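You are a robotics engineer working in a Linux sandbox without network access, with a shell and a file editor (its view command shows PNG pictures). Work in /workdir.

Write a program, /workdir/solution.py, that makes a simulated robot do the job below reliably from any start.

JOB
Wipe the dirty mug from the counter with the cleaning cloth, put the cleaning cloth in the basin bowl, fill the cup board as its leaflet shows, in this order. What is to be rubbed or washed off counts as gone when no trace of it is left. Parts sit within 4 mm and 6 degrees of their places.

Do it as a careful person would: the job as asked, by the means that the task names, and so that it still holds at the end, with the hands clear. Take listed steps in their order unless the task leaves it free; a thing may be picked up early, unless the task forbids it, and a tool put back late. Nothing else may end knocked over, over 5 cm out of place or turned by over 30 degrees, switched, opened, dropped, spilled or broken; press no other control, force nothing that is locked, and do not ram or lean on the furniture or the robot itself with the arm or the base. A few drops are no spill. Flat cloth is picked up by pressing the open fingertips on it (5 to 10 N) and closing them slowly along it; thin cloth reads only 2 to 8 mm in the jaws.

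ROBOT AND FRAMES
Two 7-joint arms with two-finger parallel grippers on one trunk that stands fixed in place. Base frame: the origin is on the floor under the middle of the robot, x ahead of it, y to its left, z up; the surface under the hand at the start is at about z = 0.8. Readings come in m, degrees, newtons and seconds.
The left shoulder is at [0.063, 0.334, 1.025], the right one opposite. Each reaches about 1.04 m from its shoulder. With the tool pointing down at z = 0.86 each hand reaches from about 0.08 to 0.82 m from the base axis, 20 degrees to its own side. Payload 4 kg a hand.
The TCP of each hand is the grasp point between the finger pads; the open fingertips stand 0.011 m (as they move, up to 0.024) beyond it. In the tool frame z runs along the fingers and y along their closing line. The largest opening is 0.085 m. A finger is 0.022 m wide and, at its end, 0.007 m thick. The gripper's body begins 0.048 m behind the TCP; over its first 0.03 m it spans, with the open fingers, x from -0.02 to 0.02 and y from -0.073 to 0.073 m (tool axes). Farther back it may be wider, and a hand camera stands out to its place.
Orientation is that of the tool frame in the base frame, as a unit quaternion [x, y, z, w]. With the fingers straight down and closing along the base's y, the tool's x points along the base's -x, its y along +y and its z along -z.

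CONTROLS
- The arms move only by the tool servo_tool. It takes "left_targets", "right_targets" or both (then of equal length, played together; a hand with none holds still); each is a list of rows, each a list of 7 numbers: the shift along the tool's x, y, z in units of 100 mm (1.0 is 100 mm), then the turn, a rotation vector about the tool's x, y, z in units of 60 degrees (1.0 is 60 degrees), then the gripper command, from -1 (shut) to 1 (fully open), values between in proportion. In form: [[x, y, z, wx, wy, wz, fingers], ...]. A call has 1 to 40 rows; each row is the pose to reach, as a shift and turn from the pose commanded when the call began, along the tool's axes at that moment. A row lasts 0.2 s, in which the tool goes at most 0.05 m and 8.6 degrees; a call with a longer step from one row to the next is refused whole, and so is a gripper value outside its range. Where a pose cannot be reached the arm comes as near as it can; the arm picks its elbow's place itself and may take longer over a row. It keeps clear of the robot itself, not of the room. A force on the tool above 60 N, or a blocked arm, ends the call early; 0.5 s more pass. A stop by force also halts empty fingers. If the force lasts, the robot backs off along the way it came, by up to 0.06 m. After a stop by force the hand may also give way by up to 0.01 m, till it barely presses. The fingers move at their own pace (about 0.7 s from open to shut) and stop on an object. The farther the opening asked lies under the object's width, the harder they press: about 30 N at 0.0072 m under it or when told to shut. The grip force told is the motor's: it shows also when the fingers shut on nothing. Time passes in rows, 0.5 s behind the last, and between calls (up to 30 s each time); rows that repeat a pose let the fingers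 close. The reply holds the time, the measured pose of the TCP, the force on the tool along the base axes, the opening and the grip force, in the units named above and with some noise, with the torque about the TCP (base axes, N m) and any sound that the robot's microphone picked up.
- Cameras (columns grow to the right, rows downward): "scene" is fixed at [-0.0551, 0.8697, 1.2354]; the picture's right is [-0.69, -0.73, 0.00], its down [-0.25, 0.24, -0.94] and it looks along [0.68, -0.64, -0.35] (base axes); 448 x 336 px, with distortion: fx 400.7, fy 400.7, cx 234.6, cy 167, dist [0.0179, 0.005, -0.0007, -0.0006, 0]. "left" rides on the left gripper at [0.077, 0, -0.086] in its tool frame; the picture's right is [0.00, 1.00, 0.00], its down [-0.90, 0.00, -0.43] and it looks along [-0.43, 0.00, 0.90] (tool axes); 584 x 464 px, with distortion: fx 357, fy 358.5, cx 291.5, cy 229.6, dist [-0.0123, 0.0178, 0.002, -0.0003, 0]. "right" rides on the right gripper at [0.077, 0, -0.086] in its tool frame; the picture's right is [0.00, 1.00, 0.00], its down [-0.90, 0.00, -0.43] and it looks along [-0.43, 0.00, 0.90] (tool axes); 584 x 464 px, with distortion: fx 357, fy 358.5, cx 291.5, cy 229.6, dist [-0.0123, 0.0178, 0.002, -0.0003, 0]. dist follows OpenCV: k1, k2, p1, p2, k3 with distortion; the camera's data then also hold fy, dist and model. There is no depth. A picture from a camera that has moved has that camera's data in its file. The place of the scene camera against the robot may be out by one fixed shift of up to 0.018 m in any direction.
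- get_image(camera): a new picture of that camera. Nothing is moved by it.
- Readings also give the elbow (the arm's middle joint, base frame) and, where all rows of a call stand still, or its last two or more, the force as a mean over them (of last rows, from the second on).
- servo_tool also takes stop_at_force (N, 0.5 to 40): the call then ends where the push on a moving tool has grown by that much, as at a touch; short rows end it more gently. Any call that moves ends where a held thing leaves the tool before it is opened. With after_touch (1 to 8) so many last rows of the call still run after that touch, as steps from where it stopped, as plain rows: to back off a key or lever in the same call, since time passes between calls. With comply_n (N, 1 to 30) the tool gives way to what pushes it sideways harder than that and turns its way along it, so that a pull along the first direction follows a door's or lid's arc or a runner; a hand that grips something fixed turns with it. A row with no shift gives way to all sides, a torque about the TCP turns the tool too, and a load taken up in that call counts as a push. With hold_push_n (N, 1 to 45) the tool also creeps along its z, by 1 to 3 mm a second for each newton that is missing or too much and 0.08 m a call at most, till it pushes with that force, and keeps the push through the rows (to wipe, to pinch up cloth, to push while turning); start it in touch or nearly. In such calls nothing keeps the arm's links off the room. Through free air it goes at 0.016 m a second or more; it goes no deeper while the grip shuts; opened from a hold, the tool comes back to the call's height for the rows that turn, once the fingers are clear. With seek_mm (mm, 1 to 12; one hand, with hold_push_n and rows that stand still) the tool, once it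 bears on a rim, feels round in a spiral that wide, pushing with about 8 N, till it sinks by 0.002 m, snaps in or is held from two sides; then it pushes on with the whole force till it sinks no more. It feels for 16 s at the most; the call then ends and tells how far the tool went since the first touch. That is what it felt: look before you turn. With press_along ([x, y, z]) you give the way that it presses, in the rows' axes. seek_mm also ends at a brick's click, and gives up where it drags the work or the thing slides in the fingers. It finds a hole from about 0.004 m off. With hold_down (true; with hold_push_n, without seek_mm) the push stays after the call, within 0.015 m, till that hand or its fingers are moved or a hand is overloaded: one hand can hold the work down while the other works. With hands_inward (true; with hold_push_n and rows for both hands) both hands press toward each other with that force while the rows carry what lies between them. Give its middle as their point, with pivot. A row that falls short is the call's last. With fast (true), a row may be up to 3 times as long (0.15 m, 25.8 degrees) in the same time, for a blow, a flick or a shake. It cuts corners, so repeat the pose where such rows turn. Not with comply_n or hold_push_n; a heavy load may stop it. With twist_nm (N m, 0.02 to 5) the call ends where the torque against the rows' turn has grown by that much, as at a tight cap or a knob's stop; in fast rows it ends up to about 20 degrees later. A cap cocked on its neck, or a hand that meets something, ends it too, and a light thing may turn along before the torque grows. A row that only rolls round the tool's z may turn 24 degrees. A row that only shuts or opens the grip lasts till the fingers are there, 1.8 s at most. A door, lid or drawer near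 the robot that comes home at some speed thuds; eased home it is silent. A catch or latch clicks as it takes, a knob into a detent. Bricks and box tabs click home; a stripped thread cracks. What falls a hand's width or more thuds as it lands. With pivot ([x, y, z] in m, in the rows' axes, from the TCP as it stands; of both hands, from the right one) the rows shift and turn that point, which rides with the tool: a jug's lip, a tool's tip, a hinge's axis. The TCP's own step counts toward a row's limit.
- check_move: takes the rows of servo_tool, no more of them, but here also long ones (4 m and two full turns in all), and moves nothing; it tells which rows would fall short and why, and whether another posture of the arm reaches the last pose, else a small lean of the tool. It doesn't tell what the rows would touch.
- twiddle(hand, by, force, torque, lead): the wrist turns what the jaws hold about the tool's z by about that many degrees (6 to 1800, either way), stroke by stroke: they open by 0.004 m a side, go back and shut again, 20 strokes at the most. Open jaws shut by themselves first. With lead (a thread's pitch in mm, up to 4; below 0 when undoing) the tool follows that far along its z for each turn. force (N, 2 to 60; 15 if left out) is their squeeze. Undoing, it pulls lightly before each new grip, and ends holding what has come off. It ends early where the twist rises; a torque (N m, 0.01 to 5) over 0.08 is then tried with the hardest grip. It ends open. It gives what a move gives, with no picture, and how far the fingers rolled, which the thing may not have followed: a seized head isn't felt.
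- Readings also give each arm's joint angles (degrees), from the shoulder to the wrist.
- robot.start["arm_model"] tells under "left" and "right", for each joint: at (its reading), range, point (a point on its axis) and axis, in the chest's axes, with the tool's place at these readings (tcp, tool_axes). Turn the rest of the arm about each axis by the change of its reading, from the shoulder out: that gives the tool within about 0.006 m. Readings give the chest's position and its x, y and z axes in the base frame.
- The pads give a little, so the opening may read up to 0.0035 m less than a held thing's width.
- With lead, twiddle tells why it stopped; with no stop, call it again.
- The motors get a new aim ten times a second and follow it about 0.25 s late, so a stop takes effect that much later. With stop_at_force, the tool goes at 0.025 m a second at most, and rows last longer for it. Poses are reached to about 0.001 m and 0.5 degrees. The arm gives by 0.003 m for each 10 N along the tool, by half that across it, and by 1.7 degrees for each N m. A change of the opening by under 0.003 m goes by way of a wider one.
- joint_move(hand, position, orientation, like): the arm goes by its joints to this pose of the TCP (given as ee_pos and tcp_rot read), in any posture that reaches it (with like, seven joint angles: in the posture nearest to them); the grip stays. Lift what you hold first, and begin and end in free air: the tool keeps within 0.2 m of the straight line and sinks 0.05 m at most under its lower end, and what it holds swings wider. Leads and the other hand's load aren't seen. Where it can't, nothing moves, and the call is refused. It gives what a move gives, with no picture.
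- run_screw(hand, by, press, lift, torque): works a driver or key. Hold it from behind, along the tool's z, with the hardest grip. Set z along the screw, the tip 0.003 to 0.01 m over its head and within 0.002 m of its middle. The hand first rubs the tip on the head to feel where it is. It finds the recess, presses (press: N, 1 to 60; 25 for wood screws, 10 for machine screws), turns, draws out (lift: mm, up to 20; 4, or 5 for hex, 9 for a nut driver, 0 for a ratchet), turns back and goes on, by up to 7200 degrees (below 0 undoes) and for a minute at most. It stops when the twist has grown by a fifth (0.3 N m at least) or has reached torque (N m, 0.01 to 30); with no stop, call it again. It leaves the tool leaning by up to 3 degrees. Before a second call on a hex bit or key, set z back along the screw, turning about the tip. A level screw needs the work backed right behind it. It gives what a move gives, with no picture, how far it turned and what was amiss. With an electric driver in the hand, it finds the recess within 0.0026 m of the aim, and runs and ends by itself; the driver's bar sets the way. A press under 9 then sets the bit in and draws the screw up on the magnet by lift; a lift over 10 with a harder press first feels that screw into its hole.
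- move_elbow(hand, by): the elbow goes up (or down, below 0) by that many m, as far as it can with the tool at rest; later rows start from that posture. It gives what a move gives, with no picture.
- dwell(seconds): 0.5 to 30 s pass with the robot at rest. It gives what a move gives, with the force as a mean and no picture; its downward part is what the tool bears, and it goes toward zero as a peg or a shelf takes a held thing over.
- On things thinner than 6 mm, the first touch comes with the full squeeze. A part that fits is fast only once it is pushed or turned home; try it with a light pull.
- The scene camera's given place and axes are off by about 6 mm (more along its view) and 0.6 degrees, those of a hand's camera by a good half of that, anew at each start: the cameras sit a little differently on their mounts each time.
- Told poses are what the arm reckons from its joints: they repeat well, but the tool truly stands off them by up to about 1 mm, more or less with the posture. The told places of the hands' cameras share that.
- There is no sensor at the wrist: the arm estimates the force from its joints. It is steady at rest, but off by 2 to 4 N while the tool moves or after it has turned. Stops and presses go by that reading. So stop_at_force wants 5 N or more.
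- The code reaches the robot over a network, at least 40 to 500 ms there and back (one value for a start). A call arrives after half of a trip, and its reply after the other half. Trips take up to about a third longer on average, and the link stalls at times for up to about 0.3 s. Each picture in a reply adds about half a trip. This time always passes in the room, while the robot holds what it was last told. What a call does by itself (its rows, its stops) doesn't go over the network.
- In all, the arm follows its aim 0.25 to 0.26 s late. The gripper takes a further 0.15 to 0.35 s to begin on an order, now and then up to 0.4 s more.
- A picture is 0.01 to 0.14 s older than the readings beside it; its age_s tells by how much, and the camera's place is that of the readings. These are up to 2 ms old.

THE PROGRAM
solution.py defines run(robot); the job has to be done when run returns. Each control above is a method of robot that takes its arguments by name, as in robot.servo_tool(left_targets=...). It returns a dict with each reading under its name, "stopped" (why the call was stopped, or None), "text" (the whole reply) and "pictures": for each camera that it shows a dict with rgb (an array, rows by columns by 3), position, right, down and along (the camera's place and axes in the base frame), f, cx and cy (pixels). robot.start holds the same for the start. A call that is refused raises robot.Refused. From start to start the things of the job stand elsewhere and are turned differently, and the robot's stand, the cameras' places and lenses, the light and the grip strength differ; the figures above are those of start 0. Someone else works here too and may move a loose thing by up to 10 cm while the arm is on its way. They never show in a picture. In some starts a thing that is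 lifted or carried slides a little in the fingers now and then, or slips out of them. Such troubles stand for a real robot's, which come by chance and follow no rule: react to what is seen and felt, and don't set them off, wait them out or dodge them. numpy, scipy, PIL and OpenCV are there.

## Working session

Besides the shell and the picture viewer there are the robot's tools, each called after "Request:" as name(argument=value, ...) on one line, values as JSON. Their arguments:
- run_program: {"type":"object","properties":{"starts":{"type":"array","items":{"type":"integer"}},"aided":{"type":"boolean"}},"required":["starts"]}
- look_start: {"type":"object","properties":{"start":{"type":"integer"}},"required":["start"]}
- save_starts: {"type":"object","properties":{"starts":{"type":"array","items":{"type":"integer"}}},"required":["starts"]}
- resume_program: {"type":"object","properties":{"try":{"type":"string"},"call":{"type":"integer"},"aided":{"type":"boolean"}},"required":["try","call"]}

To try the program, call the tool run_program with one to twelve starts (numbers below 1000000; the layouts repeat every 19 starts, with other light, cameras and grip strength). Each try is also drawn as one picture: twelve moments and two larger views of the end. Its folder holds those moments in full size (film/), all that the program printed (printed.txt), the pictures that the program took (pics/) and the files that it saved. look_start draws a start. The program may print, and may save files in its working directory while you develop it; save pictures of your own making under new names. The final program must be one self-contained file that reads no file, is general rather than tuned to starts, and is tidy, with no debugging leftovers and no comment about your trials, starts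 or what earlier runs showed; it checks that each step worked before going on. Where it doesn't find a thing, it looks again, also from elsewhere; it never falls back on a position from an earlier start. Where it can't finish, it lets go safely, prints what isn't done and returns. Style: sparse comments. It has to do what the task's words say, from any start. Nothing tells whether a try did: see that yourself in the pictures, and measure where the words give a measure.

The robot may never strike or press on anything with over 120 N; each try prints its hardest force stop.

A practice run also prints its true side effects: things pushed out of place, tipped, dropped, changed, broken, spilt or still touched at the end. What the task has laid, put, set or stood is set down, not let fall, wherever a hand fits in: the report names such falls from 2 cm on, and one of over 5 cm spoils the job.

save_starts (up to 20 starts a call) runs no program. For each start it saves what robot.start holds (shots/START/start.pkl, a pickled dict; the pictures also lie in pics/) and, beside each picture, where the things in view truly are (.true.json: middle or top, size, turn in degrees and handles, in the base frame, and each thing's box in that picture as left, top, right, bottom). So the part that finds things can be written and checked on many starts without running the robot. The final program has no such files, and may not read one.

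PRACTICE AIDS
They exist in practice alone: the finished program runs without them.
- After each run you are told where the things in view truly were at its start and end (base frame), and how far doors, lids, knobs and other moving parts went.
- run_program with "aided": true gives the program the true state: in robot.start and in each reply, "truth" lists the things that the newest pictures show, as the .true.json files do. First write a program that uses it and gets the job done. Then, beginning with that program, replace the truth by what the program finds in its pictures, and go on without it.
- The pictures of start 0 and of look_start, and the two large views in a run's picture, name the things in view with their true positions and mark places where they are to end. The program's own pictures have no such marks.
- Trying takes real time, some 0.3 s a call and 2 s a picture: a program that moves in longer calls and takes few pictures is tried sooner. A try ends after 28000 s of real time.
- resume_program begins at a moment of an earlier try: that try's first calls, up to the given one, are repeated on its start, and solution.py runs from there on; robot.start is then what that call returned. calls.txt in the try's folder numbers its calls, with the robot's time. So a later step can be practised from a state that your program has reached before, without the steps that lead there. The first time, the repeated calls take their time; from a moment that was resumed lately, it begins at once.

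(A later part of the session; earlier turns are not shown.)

View /tmp/t.png

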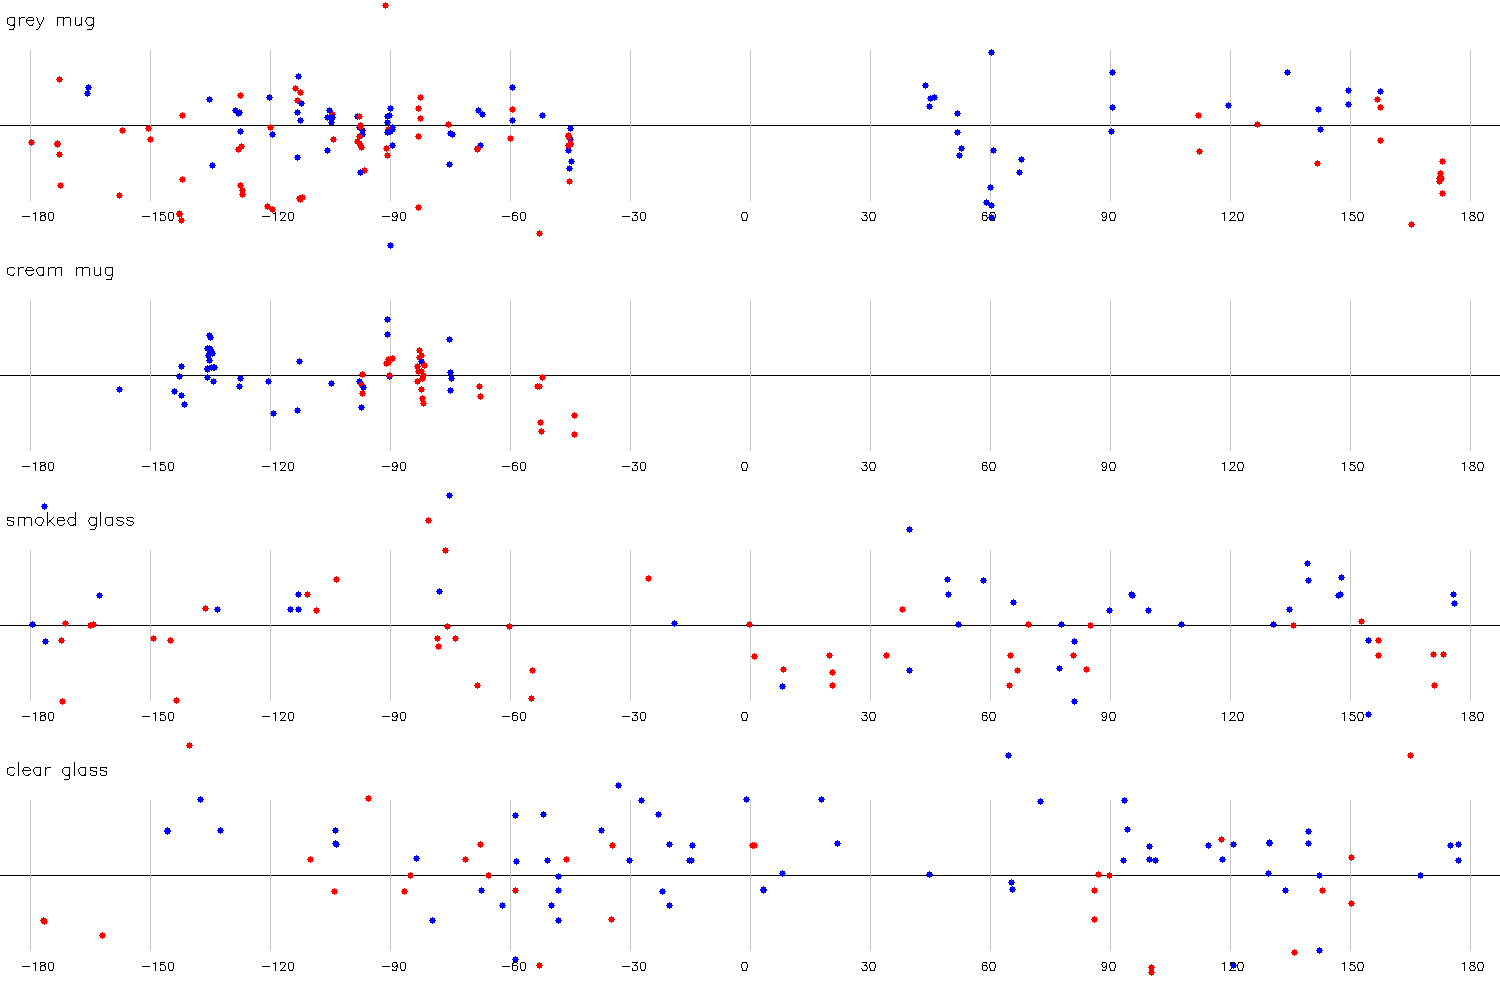

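```bash
cd /workdir; wc -l solution.py; cmp solution.py dev/final_B.py && echo same; grep -n "^def \|^class \|^    def " dev/p4_job.py
```

```text
1345 solution.py
same
3:class Job:
4:    def __init__(self, robot):
10:    def has_cloth(self):
13:    def persist(self, step, *arguments, tries=4):
23:    def back_off(self):
34:    def travel(self, hand, goal, opening=OPEN):
52:    def view_from(self, hand, pose):
56:    def look(self, hand, point, height, turn=0.0, handle=None):
62:    def overviews(self, hand):
68:    def survey(self):
100:    def calibrate(self):
121:    def see_board(self, view=None):
144:    def locate(self, hand, thing):
171:    def check_neighbours(self, view, thing):
181:    def check_unmoved(hand, thing):
187:    def nearer_hand(self, thing):
191:    def carry(self, thing, plan):
216:    def convey(self, thing, origin, plan):
236:    def set_down(hand, pose):
242:    def wipe_mug(self):
254:    def find_dirty_mug(self):
258:    def wipe_once(self, mug):
282:    def hold_handle(self, mug):
305:    def see_cloth(self):
317:    def fetch_cloth(self):
327:    def pinch_cloth(self, pose, flat=False):
337:    def carry_cloth(self, *ways, **options):
345:    def stow_cloth(self):
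366:    def make_room_for_handles(self):
387:    def place_on_board(self, thing, index, share):
413:    def next_leg(self, thing, index, allowance):
417:    def fill_board(self):
431:def run(robot):
```

```bash
cd /workdir; cat dev/p4_job.py
```

```text
class Job:
    def __init__(self, robot):
        self.robot, self.room = robot, Room()
        self.left, self.right = Hand(robot, "left"), Hand(robot, "right")
        self.cloth_taken = False

    @property
    def has_cloth(self):
        return self.cloth_taken and self.right.holds

    def persist(self, step, *arguments, tries=4):
        for remaining in reversed(range(tries)):
            try:
                return step(*arguments)
            except (Failed, self.robot.Refused) as trouble:
                print("Trouble:", trouble)
                self.back_off()
                if not remaining:
                    raise

    def back_off(self):
        """Lets go of whatever stands on its own, and takes both hands home."""
        for hand in (self.right, self.left):
            back = shifted(hand.aim, -0.04 * axes(hand.aim)[:, 2])
            if not (hand is self.right and self.has_cloth and hand.move(back, step=0.005, stop_at_force=20)):
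                hand.grip(min(max(hand.opening, hand.gap + 0.015), OPEN))
                hand.move(back, step=0.02)
            hand.move(at_height(hand.aim, max(hand.aim[2], CLOTH_CLEAR if hand.holds else COUNTER + 0.2)))
            hand.move(hand.home)
            hand.unfold(hand.home)

    def travel(self, hand, goal, opening=OPEN):
        """Goes over whatever stands in the way, with the other hand at home unless it holds something."""
        other = self.left if hand is self.right else self.right
        if hand.holds:
            raise Failed(f"the {hand.name} hand is not free")
        if goal is not hand.home:
            if apart(other.aim, other.home) > 0.02 and not other.holds:
                self.travel(other, other.home)
            if abs(hand.read("joint angles")[2]) > 75:
                self.travel(hand, hand.home)
                hand.unfold(hand.home)
        for z in np.arange(COUNTER + 0.1, COUNTER + 0.31, 0.02):
            up, over = (at_height(pose, max(z, pose[2])) for pose in (hand.aim, hand.unwound(goal)))
            across = hand.within_reach(between(up, over, 0.02, 4.0))
            if self.room.hand_gap(across).min() > 0.02:
                break
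        hand.go(up, opening, *across[1:-1:2], over, goal, goal)

    def view_from(self, hand, pose):
        self.travel(hand, pose)
        return take_view(hand)

    def look(self, hand, point, height, turn=0.0, handle=None):
        pose = plan_look(self.room, hand, point, height, turn, handle)
        if pose is None:
            raise Failed(f"the {hand.name} hand has no room to look")
        return self.view_from(hand, pose)

    def overviews(self, hand):
        """A row of pictures along the hand's side of the counter, each time from a little elsewhere."""
        middle = self.room.worktop + [next(hand.sidesteps), 0.0, 0.4]
        places = (0.48, 0.26, 0.04) if hand is self.left else (-0.5, -0.34, -0.18, -0.02)
        return [self.view_from(hand, lens_at(middle + [0.0, y, 0.0], 0, 18)) for y in places]

    def survey(self):
        room = self.room
        for hand in (self.right, self.left):
            hand.unfold(hand.home)
        for x, y in ((0.72, -0.2), (0.72, 0.0), (0.6, -0.1), (0.72, -0.4)):
            view = self.view_from(self.right, lens_at([x, y, COUNTER + 0.46], 0, 33))
            room.bowl, clarity = find_bowl(view, np.array([x + 0.12, y + 0.1, BOWL_FLOOR]), (0.2, 0.25))
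            print("DBG bowl", room.bowl, clarity)
            if clarity > 0.36:
                break
        else:
            raise Failed("the basin is not to be seen")
        beside_basin = self.view_from(self.right, lens_at(room.worktop + [0.2, -0.42, 0.4], 0, 28))
        right_views = self.overviews(self.right)
        self.right.mount += calibrate_on_cups(room, right_views)
        right_views = [view.remounted(self.right.mount) for view in right_views]
        print("DBG right mount", self.right.mount)
        self.calibrate()
        left_views = self.overviews(self.left)
        view = self.view_from(self.left, lens_at(room.bowl + [-0.15, 0.17, 0.34], -20, 38))
        bowl, clarity = find_bowl(view, room.bowl, 0.02)
        print("DBG bowl", bowl, clarity)
        room.bowl = bowl if clarity > 0.3 else room.bowl
        coasters = find_things(room, left_views, [(COASTER,)] * len(RECESSES), [])
        room.things = coasters + find_things(room, right_views, [MUGS, GLASSES] * 2, coasters)
        tell_apart(right_views, room.cups)
        room.bare = bare_counter(room, left_views + right_views)
        sightings = [find_cloth(room, view.hide_things(room.things), at_height(view.lens, CLOTH_MIDDLE), 0.28)
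                     for view in [beside_basin, *right_views]]
        room.cloth = max(sightings, key=lambda sighting: sighting[1])[0]
        print("DBG things", [(t.kind.name, t.at.round(3)) for t in room.things], room.cloth)

    def calibrate(self):
        """Finds the board, and from it how the left hand's camera sits."""
        room, hand = self.room, self.left
        for shift in ([0.17, 0.36, 0.42], [0.1, 0.5, 0.42], [0.05, 0.25, 0.42]):
            first = self.view_from(hand, lens_at(room.worktop + shift, 0, 25))
            near, yaws = at_height(first.lens, BOARD_TOP), np.arange(0.0, 360.0, 1.5)
            guesses = [(*find_board(first.remounted(mount), near, 0.18, yaws), mount)
                       for mount in np.linspace(-0.014 * FORWARD, 0.014 * FORWARD, 5)]
            board, evidence, hand.mount = max(guesses, key=lambda guess: guess[1])
            print("DBG board", guesses)
            if evidence > 30:
                views = [self.look(hand, board.at + [x, y, 0], height, turn) for x, y, height, turn in
                         ((-0.02, -0.07, 0.3, -65), (0.02, 0.0, 0.22, 0), (-0.02, 0.07, 0.3, 65))]
                room.board, hand.mount = calibrate_on_board(views, board)
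                evidence = min(track_board(view.remounted(hand.mount), room.board)[1] for view in views)
                print("DBG cal", room.board, hand.mount, evidence)
                if evidence > 25 and shows_labels(first.remounted(hand.mount), room.board):
                    room.board_place = room.board.at
                    return
        raise Failed("the cup board is not to be seen")

    def see_board(self, view=None):
        """Follows the board, from a picture at hand if that is enough. Tells whether it has stayed put."""
        room = self.room
        board, evidence = track_board(view.hide_things(room.things), room.board) if view else (None, 0)
        for turn in (0, 50, -50):
            if evidence < 3:
                view = self.look(self.left, room.board.at, 0.33, turn)
                board = find_board(view, room.board.at, 0.12, room.board.yaw + np.arange(-45.0, 45.0, 1.5))[0]
                known = room.board
                room.move_board(board)
                board, evidence = track_board(view.hide_things(room.things), board)
                room.move_board(known)
        print("DBG see board", board, evidence)
        if evidence < 3:
            raise Failed("the cup board is not to be seen")
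        moved = apart(board.at, room.board.at)
        if moved > 0.003:
            room.move_board(board)
        if moved > 0.015:
            room.board_place = board.at
        room.board = board
        return moved <= 0.003

    def locate(self, hand, thing):
        """Measures a thing from close above, and goes after it if it isn't where it was."""
        room, kind, height, turn = self.room, thing.kind, CLOSE, 0.0
        for attempt in range(6):
            view = self.look(hand, thing.top, height, turn, thing.yaw if kind.handle else None)
            place, clarity = find_vessel(room, view, thing, 0.7 * height)
            in_place = clarity >= kind.clarity and apart(place, thing.at) < 0.02
            if not in_place and room.board.beyond(thing.at) < 0 and not self.see_board():
                continue
            if clarity < kind.clarity:
                print("DBG locate", kind.name, place, clarity, height)
                height, turn = 0.3, (0.0, 50.0, -50.0)[attempt % 3]
                continue
            room.stand(thing, place)
            thing.at = centre_vessel(view, thing)
            if kind.handle:
                thing.yaw = find_handle(room, view, thing)
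            print("DBG locate", kind.name, thing.at, clarity, height, thing.yaw, kind is COASTER and shade(view, thing))
            if in_place and height == CLOSE:
                thing.sunk = None if kind is COASTER else find_low_side(view, thing)
                self.check_neighbours(view, thing)
                return view
            height = CLOSE
        views = self.overviews(self.left if thing.at[1] > room.bowl[1] else self.right)
        thing.at = find_things(room, views, [(kind,)], [other for other in room.things if other is not thing])[0].at
        raise Failed(f"the {kind.name} is not where it was")

    def check_neighbours(self, view, thing):
        room = self.room
        for other in room.cups:
            if other is not thing and apart(other.at, thing.at) < 0.25 and room.board.beyond(other.at) > 0:
                place, clarity = find_vessel(room, view, other, 0.11)
                print("DBG   neighbour", other.kind.name, apart(place, other.at), clarity)
                if clarity > other.kind.clarity + 0.06 and apart(place, other.at) > 0.015:
                    room.stand(other, place)

    @staticmethod
    def check_unmoved(hand, thing):
        clarity = vessel_scores([take_view(hand)], thing.kind, grid(thing.at, 0.01, 0.001)).max()
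        print("DBG   prepinch", clarity)
        if clarity < 0.65 * thing.kind.clarity - 0.04:
            raise Failed(f"the {thing.kind.name} has been moved")

    def nearer_hand(self, thing):
        within_reach = apart(thing.at, self.left.shoulder) < 0.74 or thing.at[1] > 0
        return self.left if within_reach or self.has_cloth else self.right

    def carry(self, thing, plan):
        if plan is None:
            raise Failed(f"there is no way to carry the {thing.kind.name}")
        room, hand, kind = self.room, plan.hand, thing.kind
        print("DBG carry", kind.name, hand.name, plan.cost, plan.take, plan.put, plan.route[0, 2] - plan.take[2])
        self.travel(hand, shifted(plan.take, UP * (kind.bite + 0.015)), PINCH_OPENING)
        self.check_unmoved(hand, thing)
        hand.move(plan.take, step=0.005, stop_at_force=8)
        if hand.aim[2] > plan.take[2] + 0.006:
            raise Failed(f"the fingers don't get onto the rim of the {kind.name}")
        origin, put = Thing(kind, thing.at, thing.yaw), shifted(plan.put, UP * (hand.aim - plan.take)[2])
        hand.grip(0.0)
        if not hand.holds:
            raise Failed(f"the fingers missed the {kind.name}")
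        trouble = self.convey(thing, origin, plan)
        if trouble and hand.holds:
            reached = length((plan.route - hand.aim)[:, :4] * [1, 1, 1, 0.001]).argmin()
            hand.move(*plan.route[reached::-1])
        self.set_down(hand, plan.take if trouble else put)
        place, thing.yaw = carried(origin, plan.take, hand.aim)
        room.stand(thing, place)
        if trouble:
            self.see_board()
            raise Failed(trouble)

    def convey(self, thing, origin, plan):
        """Lifts a pinched thing and takes it along its route. Tells what went wrong, if anything did."""
        room, hand, name = self.room, plan.hand, thing.kind.name
        for lifting in (True, False):
            arrived = hand.move(plan.route[0], step=0.01) if lifting else hand.move(*plan.route)
            thing.at, thing.yaw = carried(origin, plan.take, hand.aim)
            if not hand.holds:
                return f"the {name} slipped from the fingers"
            if not arrived:
                return f"the {hand.name} hand stopped short with the {name}"
            if lifting and thing.kind is not COASTER:
                thing.slid = not thing.slid and has_slid(take_view(hand), thing)
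                if thing.slid:
                    return f"the {name} slid in the fingers"
        if room.board.beyond(thing.at) < 0:
            if track_board(take_view(hand).hide_things(room.things), room.board)[1] < -2:
                return "the cup board has been moved"
        return None

    @staticmethod
    def set_down(hand, pose):
        if hand.holds and hand.move(shifted(pose, UP * 0.008), step=0.005, stop_at_force=10) and hand.holds:
            hand.move(pose, step=0.0015, stop_at_force=8)
        hand.grip(0.024 if hand.holds else 0.05)
        hand.go(shifted(hand.aim, UP * 0.045), step=0.02)

    def wipe_mug(self):
        """Goes on till the mug looks clean and a further round has changed nothing."""
        mug = self.persist(self.find_dirty_mug)
        stains = [1.0]
        for _ in range(8):
            stains.append(self.persist(self.wipe_once, mug))
            print("DBG stains", stains)
            unchanged = sum(earlier - stains[-1] < 0.06 for earlier in stains[:-1])
            if unchanged and stains[-1] < min(0.2 * unchanged, 0.42):
                return
        raise Failed("the mug doesn't come clean")

    def find_dirty_mug(self):
        mugs = sorted((cup for cup in self.room.cups if cup.kind.handle), key=lambda mug: -mug.at[1])
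        return max(mugs, key=lambda mug: stain(self.locate(self.nearer_hand(mug), mug), mug))

    def wipe_once(self, mug):
        """Rubs the inside of the mug for a while, and tells how stained it is then."""
        room, left, right = self.room, self.left, self.right
        self.hold_handle(mug)
        ahead = right.outward(mug.at)
        ends = ahead - 160, min(mug.yaw - 70, ahead + 40)
        inside = pose_at(mug.at + UP * WIPE_HEIGHT, np.mean(ends))
        over = at_height(inside, CLOTH_CLEAR)
        if not self.has_cloth and apart(room.cloth, mug.at) < mug.kind.radius:
            self.travel(right, shifted(inside, UP * 0.08), 0.045)
            self.pinch_cloth(inside)
        elif not self.has_cloth:
            self.fetch_cloth()
        self.carry_cloth(over, over, over, over)
        self.carry_cloth(shifted(inside, UP * 0.06), step=0.03)
        self.carry_cloth(inside, step=0.005, stop_at_force=25)
        strokes = [pose_at(inside[:3], yaw) for yaw in ends] * round(800 / np.ptp(ends))
        self.carry_cloth(*strokes, inside, turn=23)
        self.carry_cloth(over, step=0.03)
        self.carry_cloth(pose_at(room.worktop + [0.04, -0.57, 0.32], *right.home[3:]))
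        left.grip(0.04)
        left.go(handle_poses(mug.at, mug.yaw)[0], step=0.02)
        return stain(self.locate(left, mug), mug)

    def hold_handle(self, mug):
        """Takes the mug by its handle, where the other hand has room to work in it."""
        room, left, right = self.room, self.left, self.right
        for limit in (12.0 if self.cloth_taken else 1.5, 12.0, 12.0, 12.0):
            self.locate(self.nearer_hand(mug), mug)
            print("DBG wiping cost", wiping_cost(room, left, right, mug, mug.at, mug.yaw))
            if wiping_cost(room, left, right, mug, mug.at, mug.yaw) < limit:
                break
            plan = plan_wiping_place(room, left, right, mug)
            if plan or right.holds:
                self.carry(mug, plan)
            else:
                cup = min((cup for cup in room.cups if cup is not mug), key=lambda cup: apart(cup.at, left.shoulder))
                self.locate(right, cup)
                self.carry(cup, plan_aside(room, left, right, cup))
        else:
            raise Failed("there is no room to wipe the mug")
        over, hold = handle_poses(mug.at, mug.yaw)
        self.travel(left, over, 0.04)
        left.go(hold, step=0.005, stop_at_force=8)
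        if not 0.008 < left.grip(0.0) < 0.022:
            raise Failed("the fingers missed the mug's handle")

    def see_cloth(self):
        room = self.room
        for height, turn in ((0.3, 0), (0.3, 0), (0.36, 45), (0.36, -45)):
            view = self.look(self.right, room.cloth, height, turn).hide_things(room.things)
            place, creases = find_cloth(room, view, room.cloth, 0.22)
            print("DBG cloth", place, creases)
            if creases > 0.36:
                moved, room.cloth = apart(place, room.cloth), place
                if moved < 0.06:
                    return
        raise Failed("the cleaning cloth is not to be seen")

    def fetch_cloth(self):
        room, hand = self.room, self.right
        self.see_cloth()
        pinch = plan_reach(room, hand, room.cloth + UP * 0.017, 20)
        self.travel(hand, shifted(pinch, UP * 0.07))
        if apart(find_cloth(room, take_view(hand), room.cloth, 0.15)[0], room.cloth) > 0.03:
            raise Failed("the cleaning cloth has been moved")
        self.pinch_cloth(pinch, flat=self.cloth_taken)
        self.carry_cloth(plan_reach(room, hand, at_height(room.cloth, CLOTH_CLEAR), 20))

    def pinch_cloth(self, pose, flat=False):
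        hand, closing = self.right, np.linspace(self.right.opening, 0.0, 7)
        hand.move(pose, step=0.005, stop_at_force=12)
        if flat:
            hand.go(*[hand.opening] * 8, *closing, hold_push_n=7)
        else:
            hand.go(*closing)
        hand.grip(0.0)
        self.cloth_taken = True

    def carry_cloth(self, *ways, **options):
        arrived = self.right.move(*ways, **options)
        self.room.cloth = at_height(self.right.aim[:3], CLOTH_MIDDLE)
        if not self.has_cloth:
            raise Failed("the cleaning cloth is not in the fingers")
        if not arrived:
            raise Failed("the right hand stopped short with the cleaning cloth")

    def stow_cloth(self):
        room, hand = self.room, self.right
        if not self.has_cloth:
            self.see_cloth()
            if room.in_bowl(room.cloth):
                return
            self.fetch_cloth()
        self.travel(self.left, self.left.home)
        low = plan_reach(room, hand, room.bowl + [-0.01, -0.085, 0.05], 20)
        high = plan_reach(room, hand, at_height(low[:3], hand.home[2]), low[4])
        self.carry_cloth(at_height(hand.aim, high[2]), high, high, high)
        self.carry_cloth(low, step=0.02)
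        hand.grip(0.06)
        hand.go(shifted(low, -0.08 * axes(low)[:, 2]), high, step=0.03)
        room.cloth[2] += BOWL_FLOOR - COUNTER
        self.see_cloth()
        if not room.in_bowl(room.cloth):
            raise Failed("the cleaning cloth doesn't lie in the bowl")
        self.cloth_taken = False
        self.travel(hand, hand.home)

    def make_room_for_handles(self):
        room, hand = self.room, self.left
        for _ in range(5):
            self.see_board()
            shift = plan_slide(room, hand)
            print("DBG slide", shift, handle_gaps(room, room.board))
            if length(shift) < 0.004:
                return
            ridge = min((RECESSES[:2].mean(0), RECESSES[2:].mean(0)), key=lambda spot: room.board.point(spot)[0])
            grip = pose_at(room.board.point(ridge) + UP * 0.0135, room.board.yaw % 180 - 90)
            self.travel(hand, shifted(grip, UP * 0.06), 0.056)
            if not self.see_board(take_view(hand)):
                continue
            self.travel(hand, shifted(grip, UP * 0.03), 0.056)
            hand.go(grip, step=0.004, stop_at_force=10)
            if hand.grip(0.03) > 0.034:
                hand.move(shifted(grip, shift * (1 + 0.002 / length(shift))), step=0.004, stop_at_force=30)
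            hand.grip(0.056)
            hand.go(shifted(hand.aim, UP * 0.04))
            room.move_board(Board(room.board.at + shift, room.board.yaw))

    def place_on_board(self, thing, index, share):
        """Carries and corrects a thing till it is seen to sit within this share of the tolerance."""
        room, allowance, nudged = self.room, np.zeros(3), False
        if all(room.board.beyond(other.at) > 0 for other in room.things):
            self.make_room_for_handles()
        for attempt in range(8):
            on_board = room.board.beyond(thing.at) < 0
            plan = None if on_board else self.next_leg(thing, index, allowance)
            hand = plan.hand if plan else self.nearer_hand(thing)
            view = self.locate(hand, thing)
            if room.board.beyond(thing.at) < 0:
                if not self.see_board(view):
                    continue
                miss = (thing.at - room.board.seat(thing.kind, index)) * [1, 1, 0]
                turned = abs(wrap(thing.yaw - yaw_on_board(room, thing)))
                print("DBG RESULT", thing.kind.name, 1000 * (thing.at - room.board.seat(thing.kind, index)), wrap(thing.yaw - room.board.yaw), thing.sunk)
                if thing.sunk is None and max(length(miss) / 0.004, turned / 6) < (share if attempt < 4 else 0.8):
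                    return
                if nudged and thing.sunk is None and length(miss) < 0.006:
                    allowance -= 0.7 * miss
                nudged = True
            plan = self.next_leg(thing, index, allowance)
            if plan is None or plan.hand is hand:
                self.carry(thing, plan)
        raise Failed(f"the {thing.kind.name} doesn't come to sit in its place")

    def next_leg(self, thing, index, allowance):
        foot = self.room.board.seat(thing.kind, index) + allowance
        return plan_leg(self.room, self.left, self.right, thing, foot, yaw_on_board(self.room, thing))

    def fill_board(self):
        """As on the leaflet: the coasters, then the mugs with their handles to the right, then the glasses."""
        room = self.room
        things = sorted(room.things, key=lambda thing: (thing.kind is not COASTER, not thing.kind.handle, -thing.at[1]))
        recesses = sorted(range(4), key=lambda index: -room.board.point(RECESSES[index])[0])
        recesses += [LABELS.index(cup.kind) for cup in things[4:]]
        for thing, index in zip(things, recesses):
            self.persist(self.place_on_board, thing, index, 0.55)
        for cup in things[4:-1]:
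            self.persist(self.place_on_board, cup, LABELS.index(cup.kind), 0.75)
        if any(cup.kind.handle and abs(wrap(cup.yaw - room.board.yaw)) > 6 for cup in room.cups):
            raise Failed("a mug's handle has no room to point as on the leaflet")


def run(robot):
    job = Job(robot)
    steps = {"look over the counter": lambda: job.persist(job.survey, tries=3),
             "wipe the dirty mug": job.wipe_mug,
             "put the cleaning cloth in the basin bowl": lambda: job.persist(job.stow_cloth),
             "fill the cup board": job.fill_board,
             "take the hands clear": lambda: job.persist(job.travel, job.left, job.left.home)}
    for done, step in enumerate(steps.values()):
        try:
            step()
        except (Failed, robot.Refused) as trouble:
            print(f"Giving up, as {trouble}. Not done: {'; '.join(list(steps)[done:])}.")
            if job.has_cloth:
                with suppress(Failed, robot.Refused):
                    job.persist(job.stow_cloth)
            return
    print("Done.")
```

```bash
cd /workdir; cat dev/p1_motion.py
```

```text
"""Wipe the dirty mug, lay the cloth in the basin and fill the cup board.

A pose is [x, y, z, yaw, tilt, cant]: the TCP, the bearing of the hand's camera side, the lean of
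the fingers toward that side and their lean along the closing line.
"""
from contextlib import suppress
from dataclasses import dataclass
from functools import cached_property
from itertools import cycle

import cv2
import numpy as np
from scipy import ndimage
from scipy.optimize import least_squares
from scipy.spatial.transform import Rotation

COUNTER = 0.8
UP = np.array([0.0, 0.0, 1.0])
OPEN = 0.085
FINGERTIP, PAD_HALF = 0.024, 0.011
WRIST, UPPER_ARM, FOREARM = 0.31, 0.421, 0.314
LENS = np.array([0.077, 0.0, -0.086])


class Failed(Exception):
    pass


def wrap(angle):
    return (angle + 180.0) % 360.0 - 180.0


def heading(angle):
    angle = np.radians(angle)
    return np.stack([np.cos(angle), np.sin(angle), np.zeros_like(angle)], -1)


def bearing(vector):
    return np.degrees(np.arctan2(vector[..., 1], vector[..., 0]))


def length(vector):
    return np.linalg.norm(vector, axis=-1)


def apart(a, b):
    return length(np.asarray(a)[..., :2] - np.asarray(b)[..., :2])


def pose_at(point, yaw, tilt=0.0, cant=0.0):
    return np.array([*point, yaw, tilt, cant], float)


def shifted(pose, shift):
    out = np.array(pose, float)
    out[..., :3] += shift
    return out


def at_height(pose, z):
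    out = np.array(pose, float)
    out[..., 2] = z
    return out


def axes(pose):
    angles = pose[..., [3, 5, 4]] * [1, 1, -1]
    return Rotation.from_euler("ZXY", angles, degrees=True).as_matrix() * [1, -1, -1]


def lens_at(point, yaw, tilt):
    pose = pose_at(point, yaw, tilt)
    return shifted(pose, -axes(pose) @ LENS)


def between(a, b, step, turn=8.2):
    count = int(np.ceil(max(length((b - a)[:3]) / step, length((b - a)[3:]) / turn, 1)))
    return np.linspace(a, b, count + 1)[1:]


class Hand:
    def __init__(self, robot, name):
        self.robot, self.name, self.reply = robot, name, robot.start
        self.side = 1 if name == "left" else -1
        shoulder = robot.start["arm_model"][name]["point"][1]
        self.shoulder = robot.start["chest position"] + shoulder @ np.array(robot.start["chest axes"])
        self.home = pose_at([0.45, 0.58 * self.side, 1.12], 20 * self.side, 15)
        self.aim = self.measured()
        self.opening = OPEN
        self.mount = np.zeros(6)
        self.sidesteps = cycle((0.0, 0.03, -0.03))

    def read(self, key):
        return np.array(self.reply[f"{self.name}_{key}"], float)

    @property
    def gap(self):
        return float(self.read("finger_gap"))

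    @property
    def holds(self):
        return self.opening == 0 and self.gap > 0.0012 and self.read("grip_force") > 4

    def measured(self):
        turned = Rotation.from_quat(self.read("tcp_rot")).as_matrix() * [1, -1, -1]
        yaw, cant, tilt = Rotation.from_matrix(turned).as_euler("ZXY", degrees=True)
        return self.unwound(pose_at(self.read("ee_pos"), yaw, -tilt, cant))

    def outward(self, point):
        return bearing(np.asarray(point)[..., :2] - self.shoulder[:2])

    def unwound(self, pose):
        """The same pose with its yaw within half a turn of the arm's own bearing."""
        out, ahead = np.array(pose, float), self.outward(pose)
        out[..., 3] = ahead + wrap(out[..., 3] - ahead)
        return out

    def wrist(self, pose):
        return pose[..., :3] - WRIST * axes(pose)[..., 2] - self.shoulder

    def within_reach(self, pose):
        span = length(self.wrist(pose))[..., None]
        return shifted(pose, self.wrist(pose) * [1, 1, 0] * (np.clip(span, 0.28, 0.71) / span - 1))

    def strain(self, pose):
        """0 for an easy pose, up to a few near the arm's limits, infinite beyond them."""
        fingers, wrist = axes(pose)[..., 2], self.wrist(pose)
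        span, ahead = length(wrist), bearing(wrist)
        bend = np.arccos(np.clip((span ** 2 + FOREARM ** 2 - UPPER_ARM ** 2) / (2 * span * FOREARM), -1, 1))
        slope = (np.arcsin(wrist[..., 2] / span) - bend)[..., None]
        forearm = heading(ahead) * np.cos(slope) + UP * np.sin(slope)
        flex = np.degrees(np.arccos(np.clip((forearm * fingers).sum(-1), -1, 1)))
        twist = np.abs(wrap(pose[..., 3] - ahead))
        parts = np.maximum([(span - 0.66) / 0.062, (0.33 - span) / 0.065, (flex - 100) / 14, (twist - 90) / 65], 0)
        return np.where(parts.max(0) > 1, np.inf, (parts ** 2).sum(0))

    def path(self, ways, step=0.045, turn=8.2):
        """Poses with their openings; a way is a pose to go to or, as a number, an opening from there on."""
        pose, opening, path = self.aim, self.opening, []
        for way, following in zip(ways, [*ways[1:], 0.0]):
            if np.ndim(way):
                path += [(p, opening) for p in between(pose, self.unwound(way), step, turn)]
                pose = path[-1][0]
            else:
                opening = way
                if not np.ndim(following):
                    path.append((pose, opening))
        return path

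    def move(self, *ways, step=0.045, turn=8.2, **options):
        """Follows the ways and tells whether the hand got to their end."""
        path = self.path(ways, step, turn)
        while path:
            count = 1
            while count < min(40, len(path)) and length((path[count][0] - self.aim)[3:]) < 170:
                count += 1
            part, path = path[:count], path[count:]
            frame = axes(self.aim)
            rows = [[*(pose - self.aim)[:3] @ frame * 10,
                     *Rotation.from_matrix(frame.T @ axes(pose)).as_rotvec(degrees=True) / 60,
                     2 * opening / OPEN - 1] for pose, opening in part]
            self.reply = self.robot.servo_tool(**{f"{self.name}_targets": np.array(rows).tolist()}, **options)
            goal, self.opening = part[-1]
            if not self.settle(goal, "hold_push_n" in options):
                return False
        return True

    def go(self, *ways, **options):
        if not self.move(*ways, **options):
            raise Failed(f"the {self.name} hand stopped short ({self.reply['stopped'] or 'out of reach'})")

    def settle(self, goal, crept=False):
        here = self.measured()
        here[3] = goal[3] + wrap(here[3] - goal[3]) if abs(wrap(here[3] - goal[3])) < 30 else here[3]
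        there = length((here - goal)[:3]) < 0.012 and length((here - goal)[3:]) < 6
        self.aim = goal if there and not crept and not self.reply["stopped"] else here
        return (there or crept) and not self.reply["stopped"]

    def grip(self, opening):
        self.move(opening)
        return self.gap

    def unfold(self, pose):
        """Goes to a pose in free air with the elbow up and the wrist in the middle of its range."""
        ahead = self.outward(pose)
        posture = [-self.side * ahead, 0, 0, 100, 0, 55, self.side * wrap(ahead - pose[3])]
        try:
            self.reply = self.robot.joint_move(
                hand=self.name, position=pose[:3].tolist(), like=[float(angle) for angle in posture],
                orientation=Rotation.from_matrix(axes(pose)).as_quat().tolist())
            return self.settle(self.unwound(pose))
        except self.robot.Refused:
            wound = self.outward(self.aim) - self.side * self.read("joint angles")[6]
            self.aim[3] = wound + wrap(self.aim[3] - wound)
            return self.move(pose)
```

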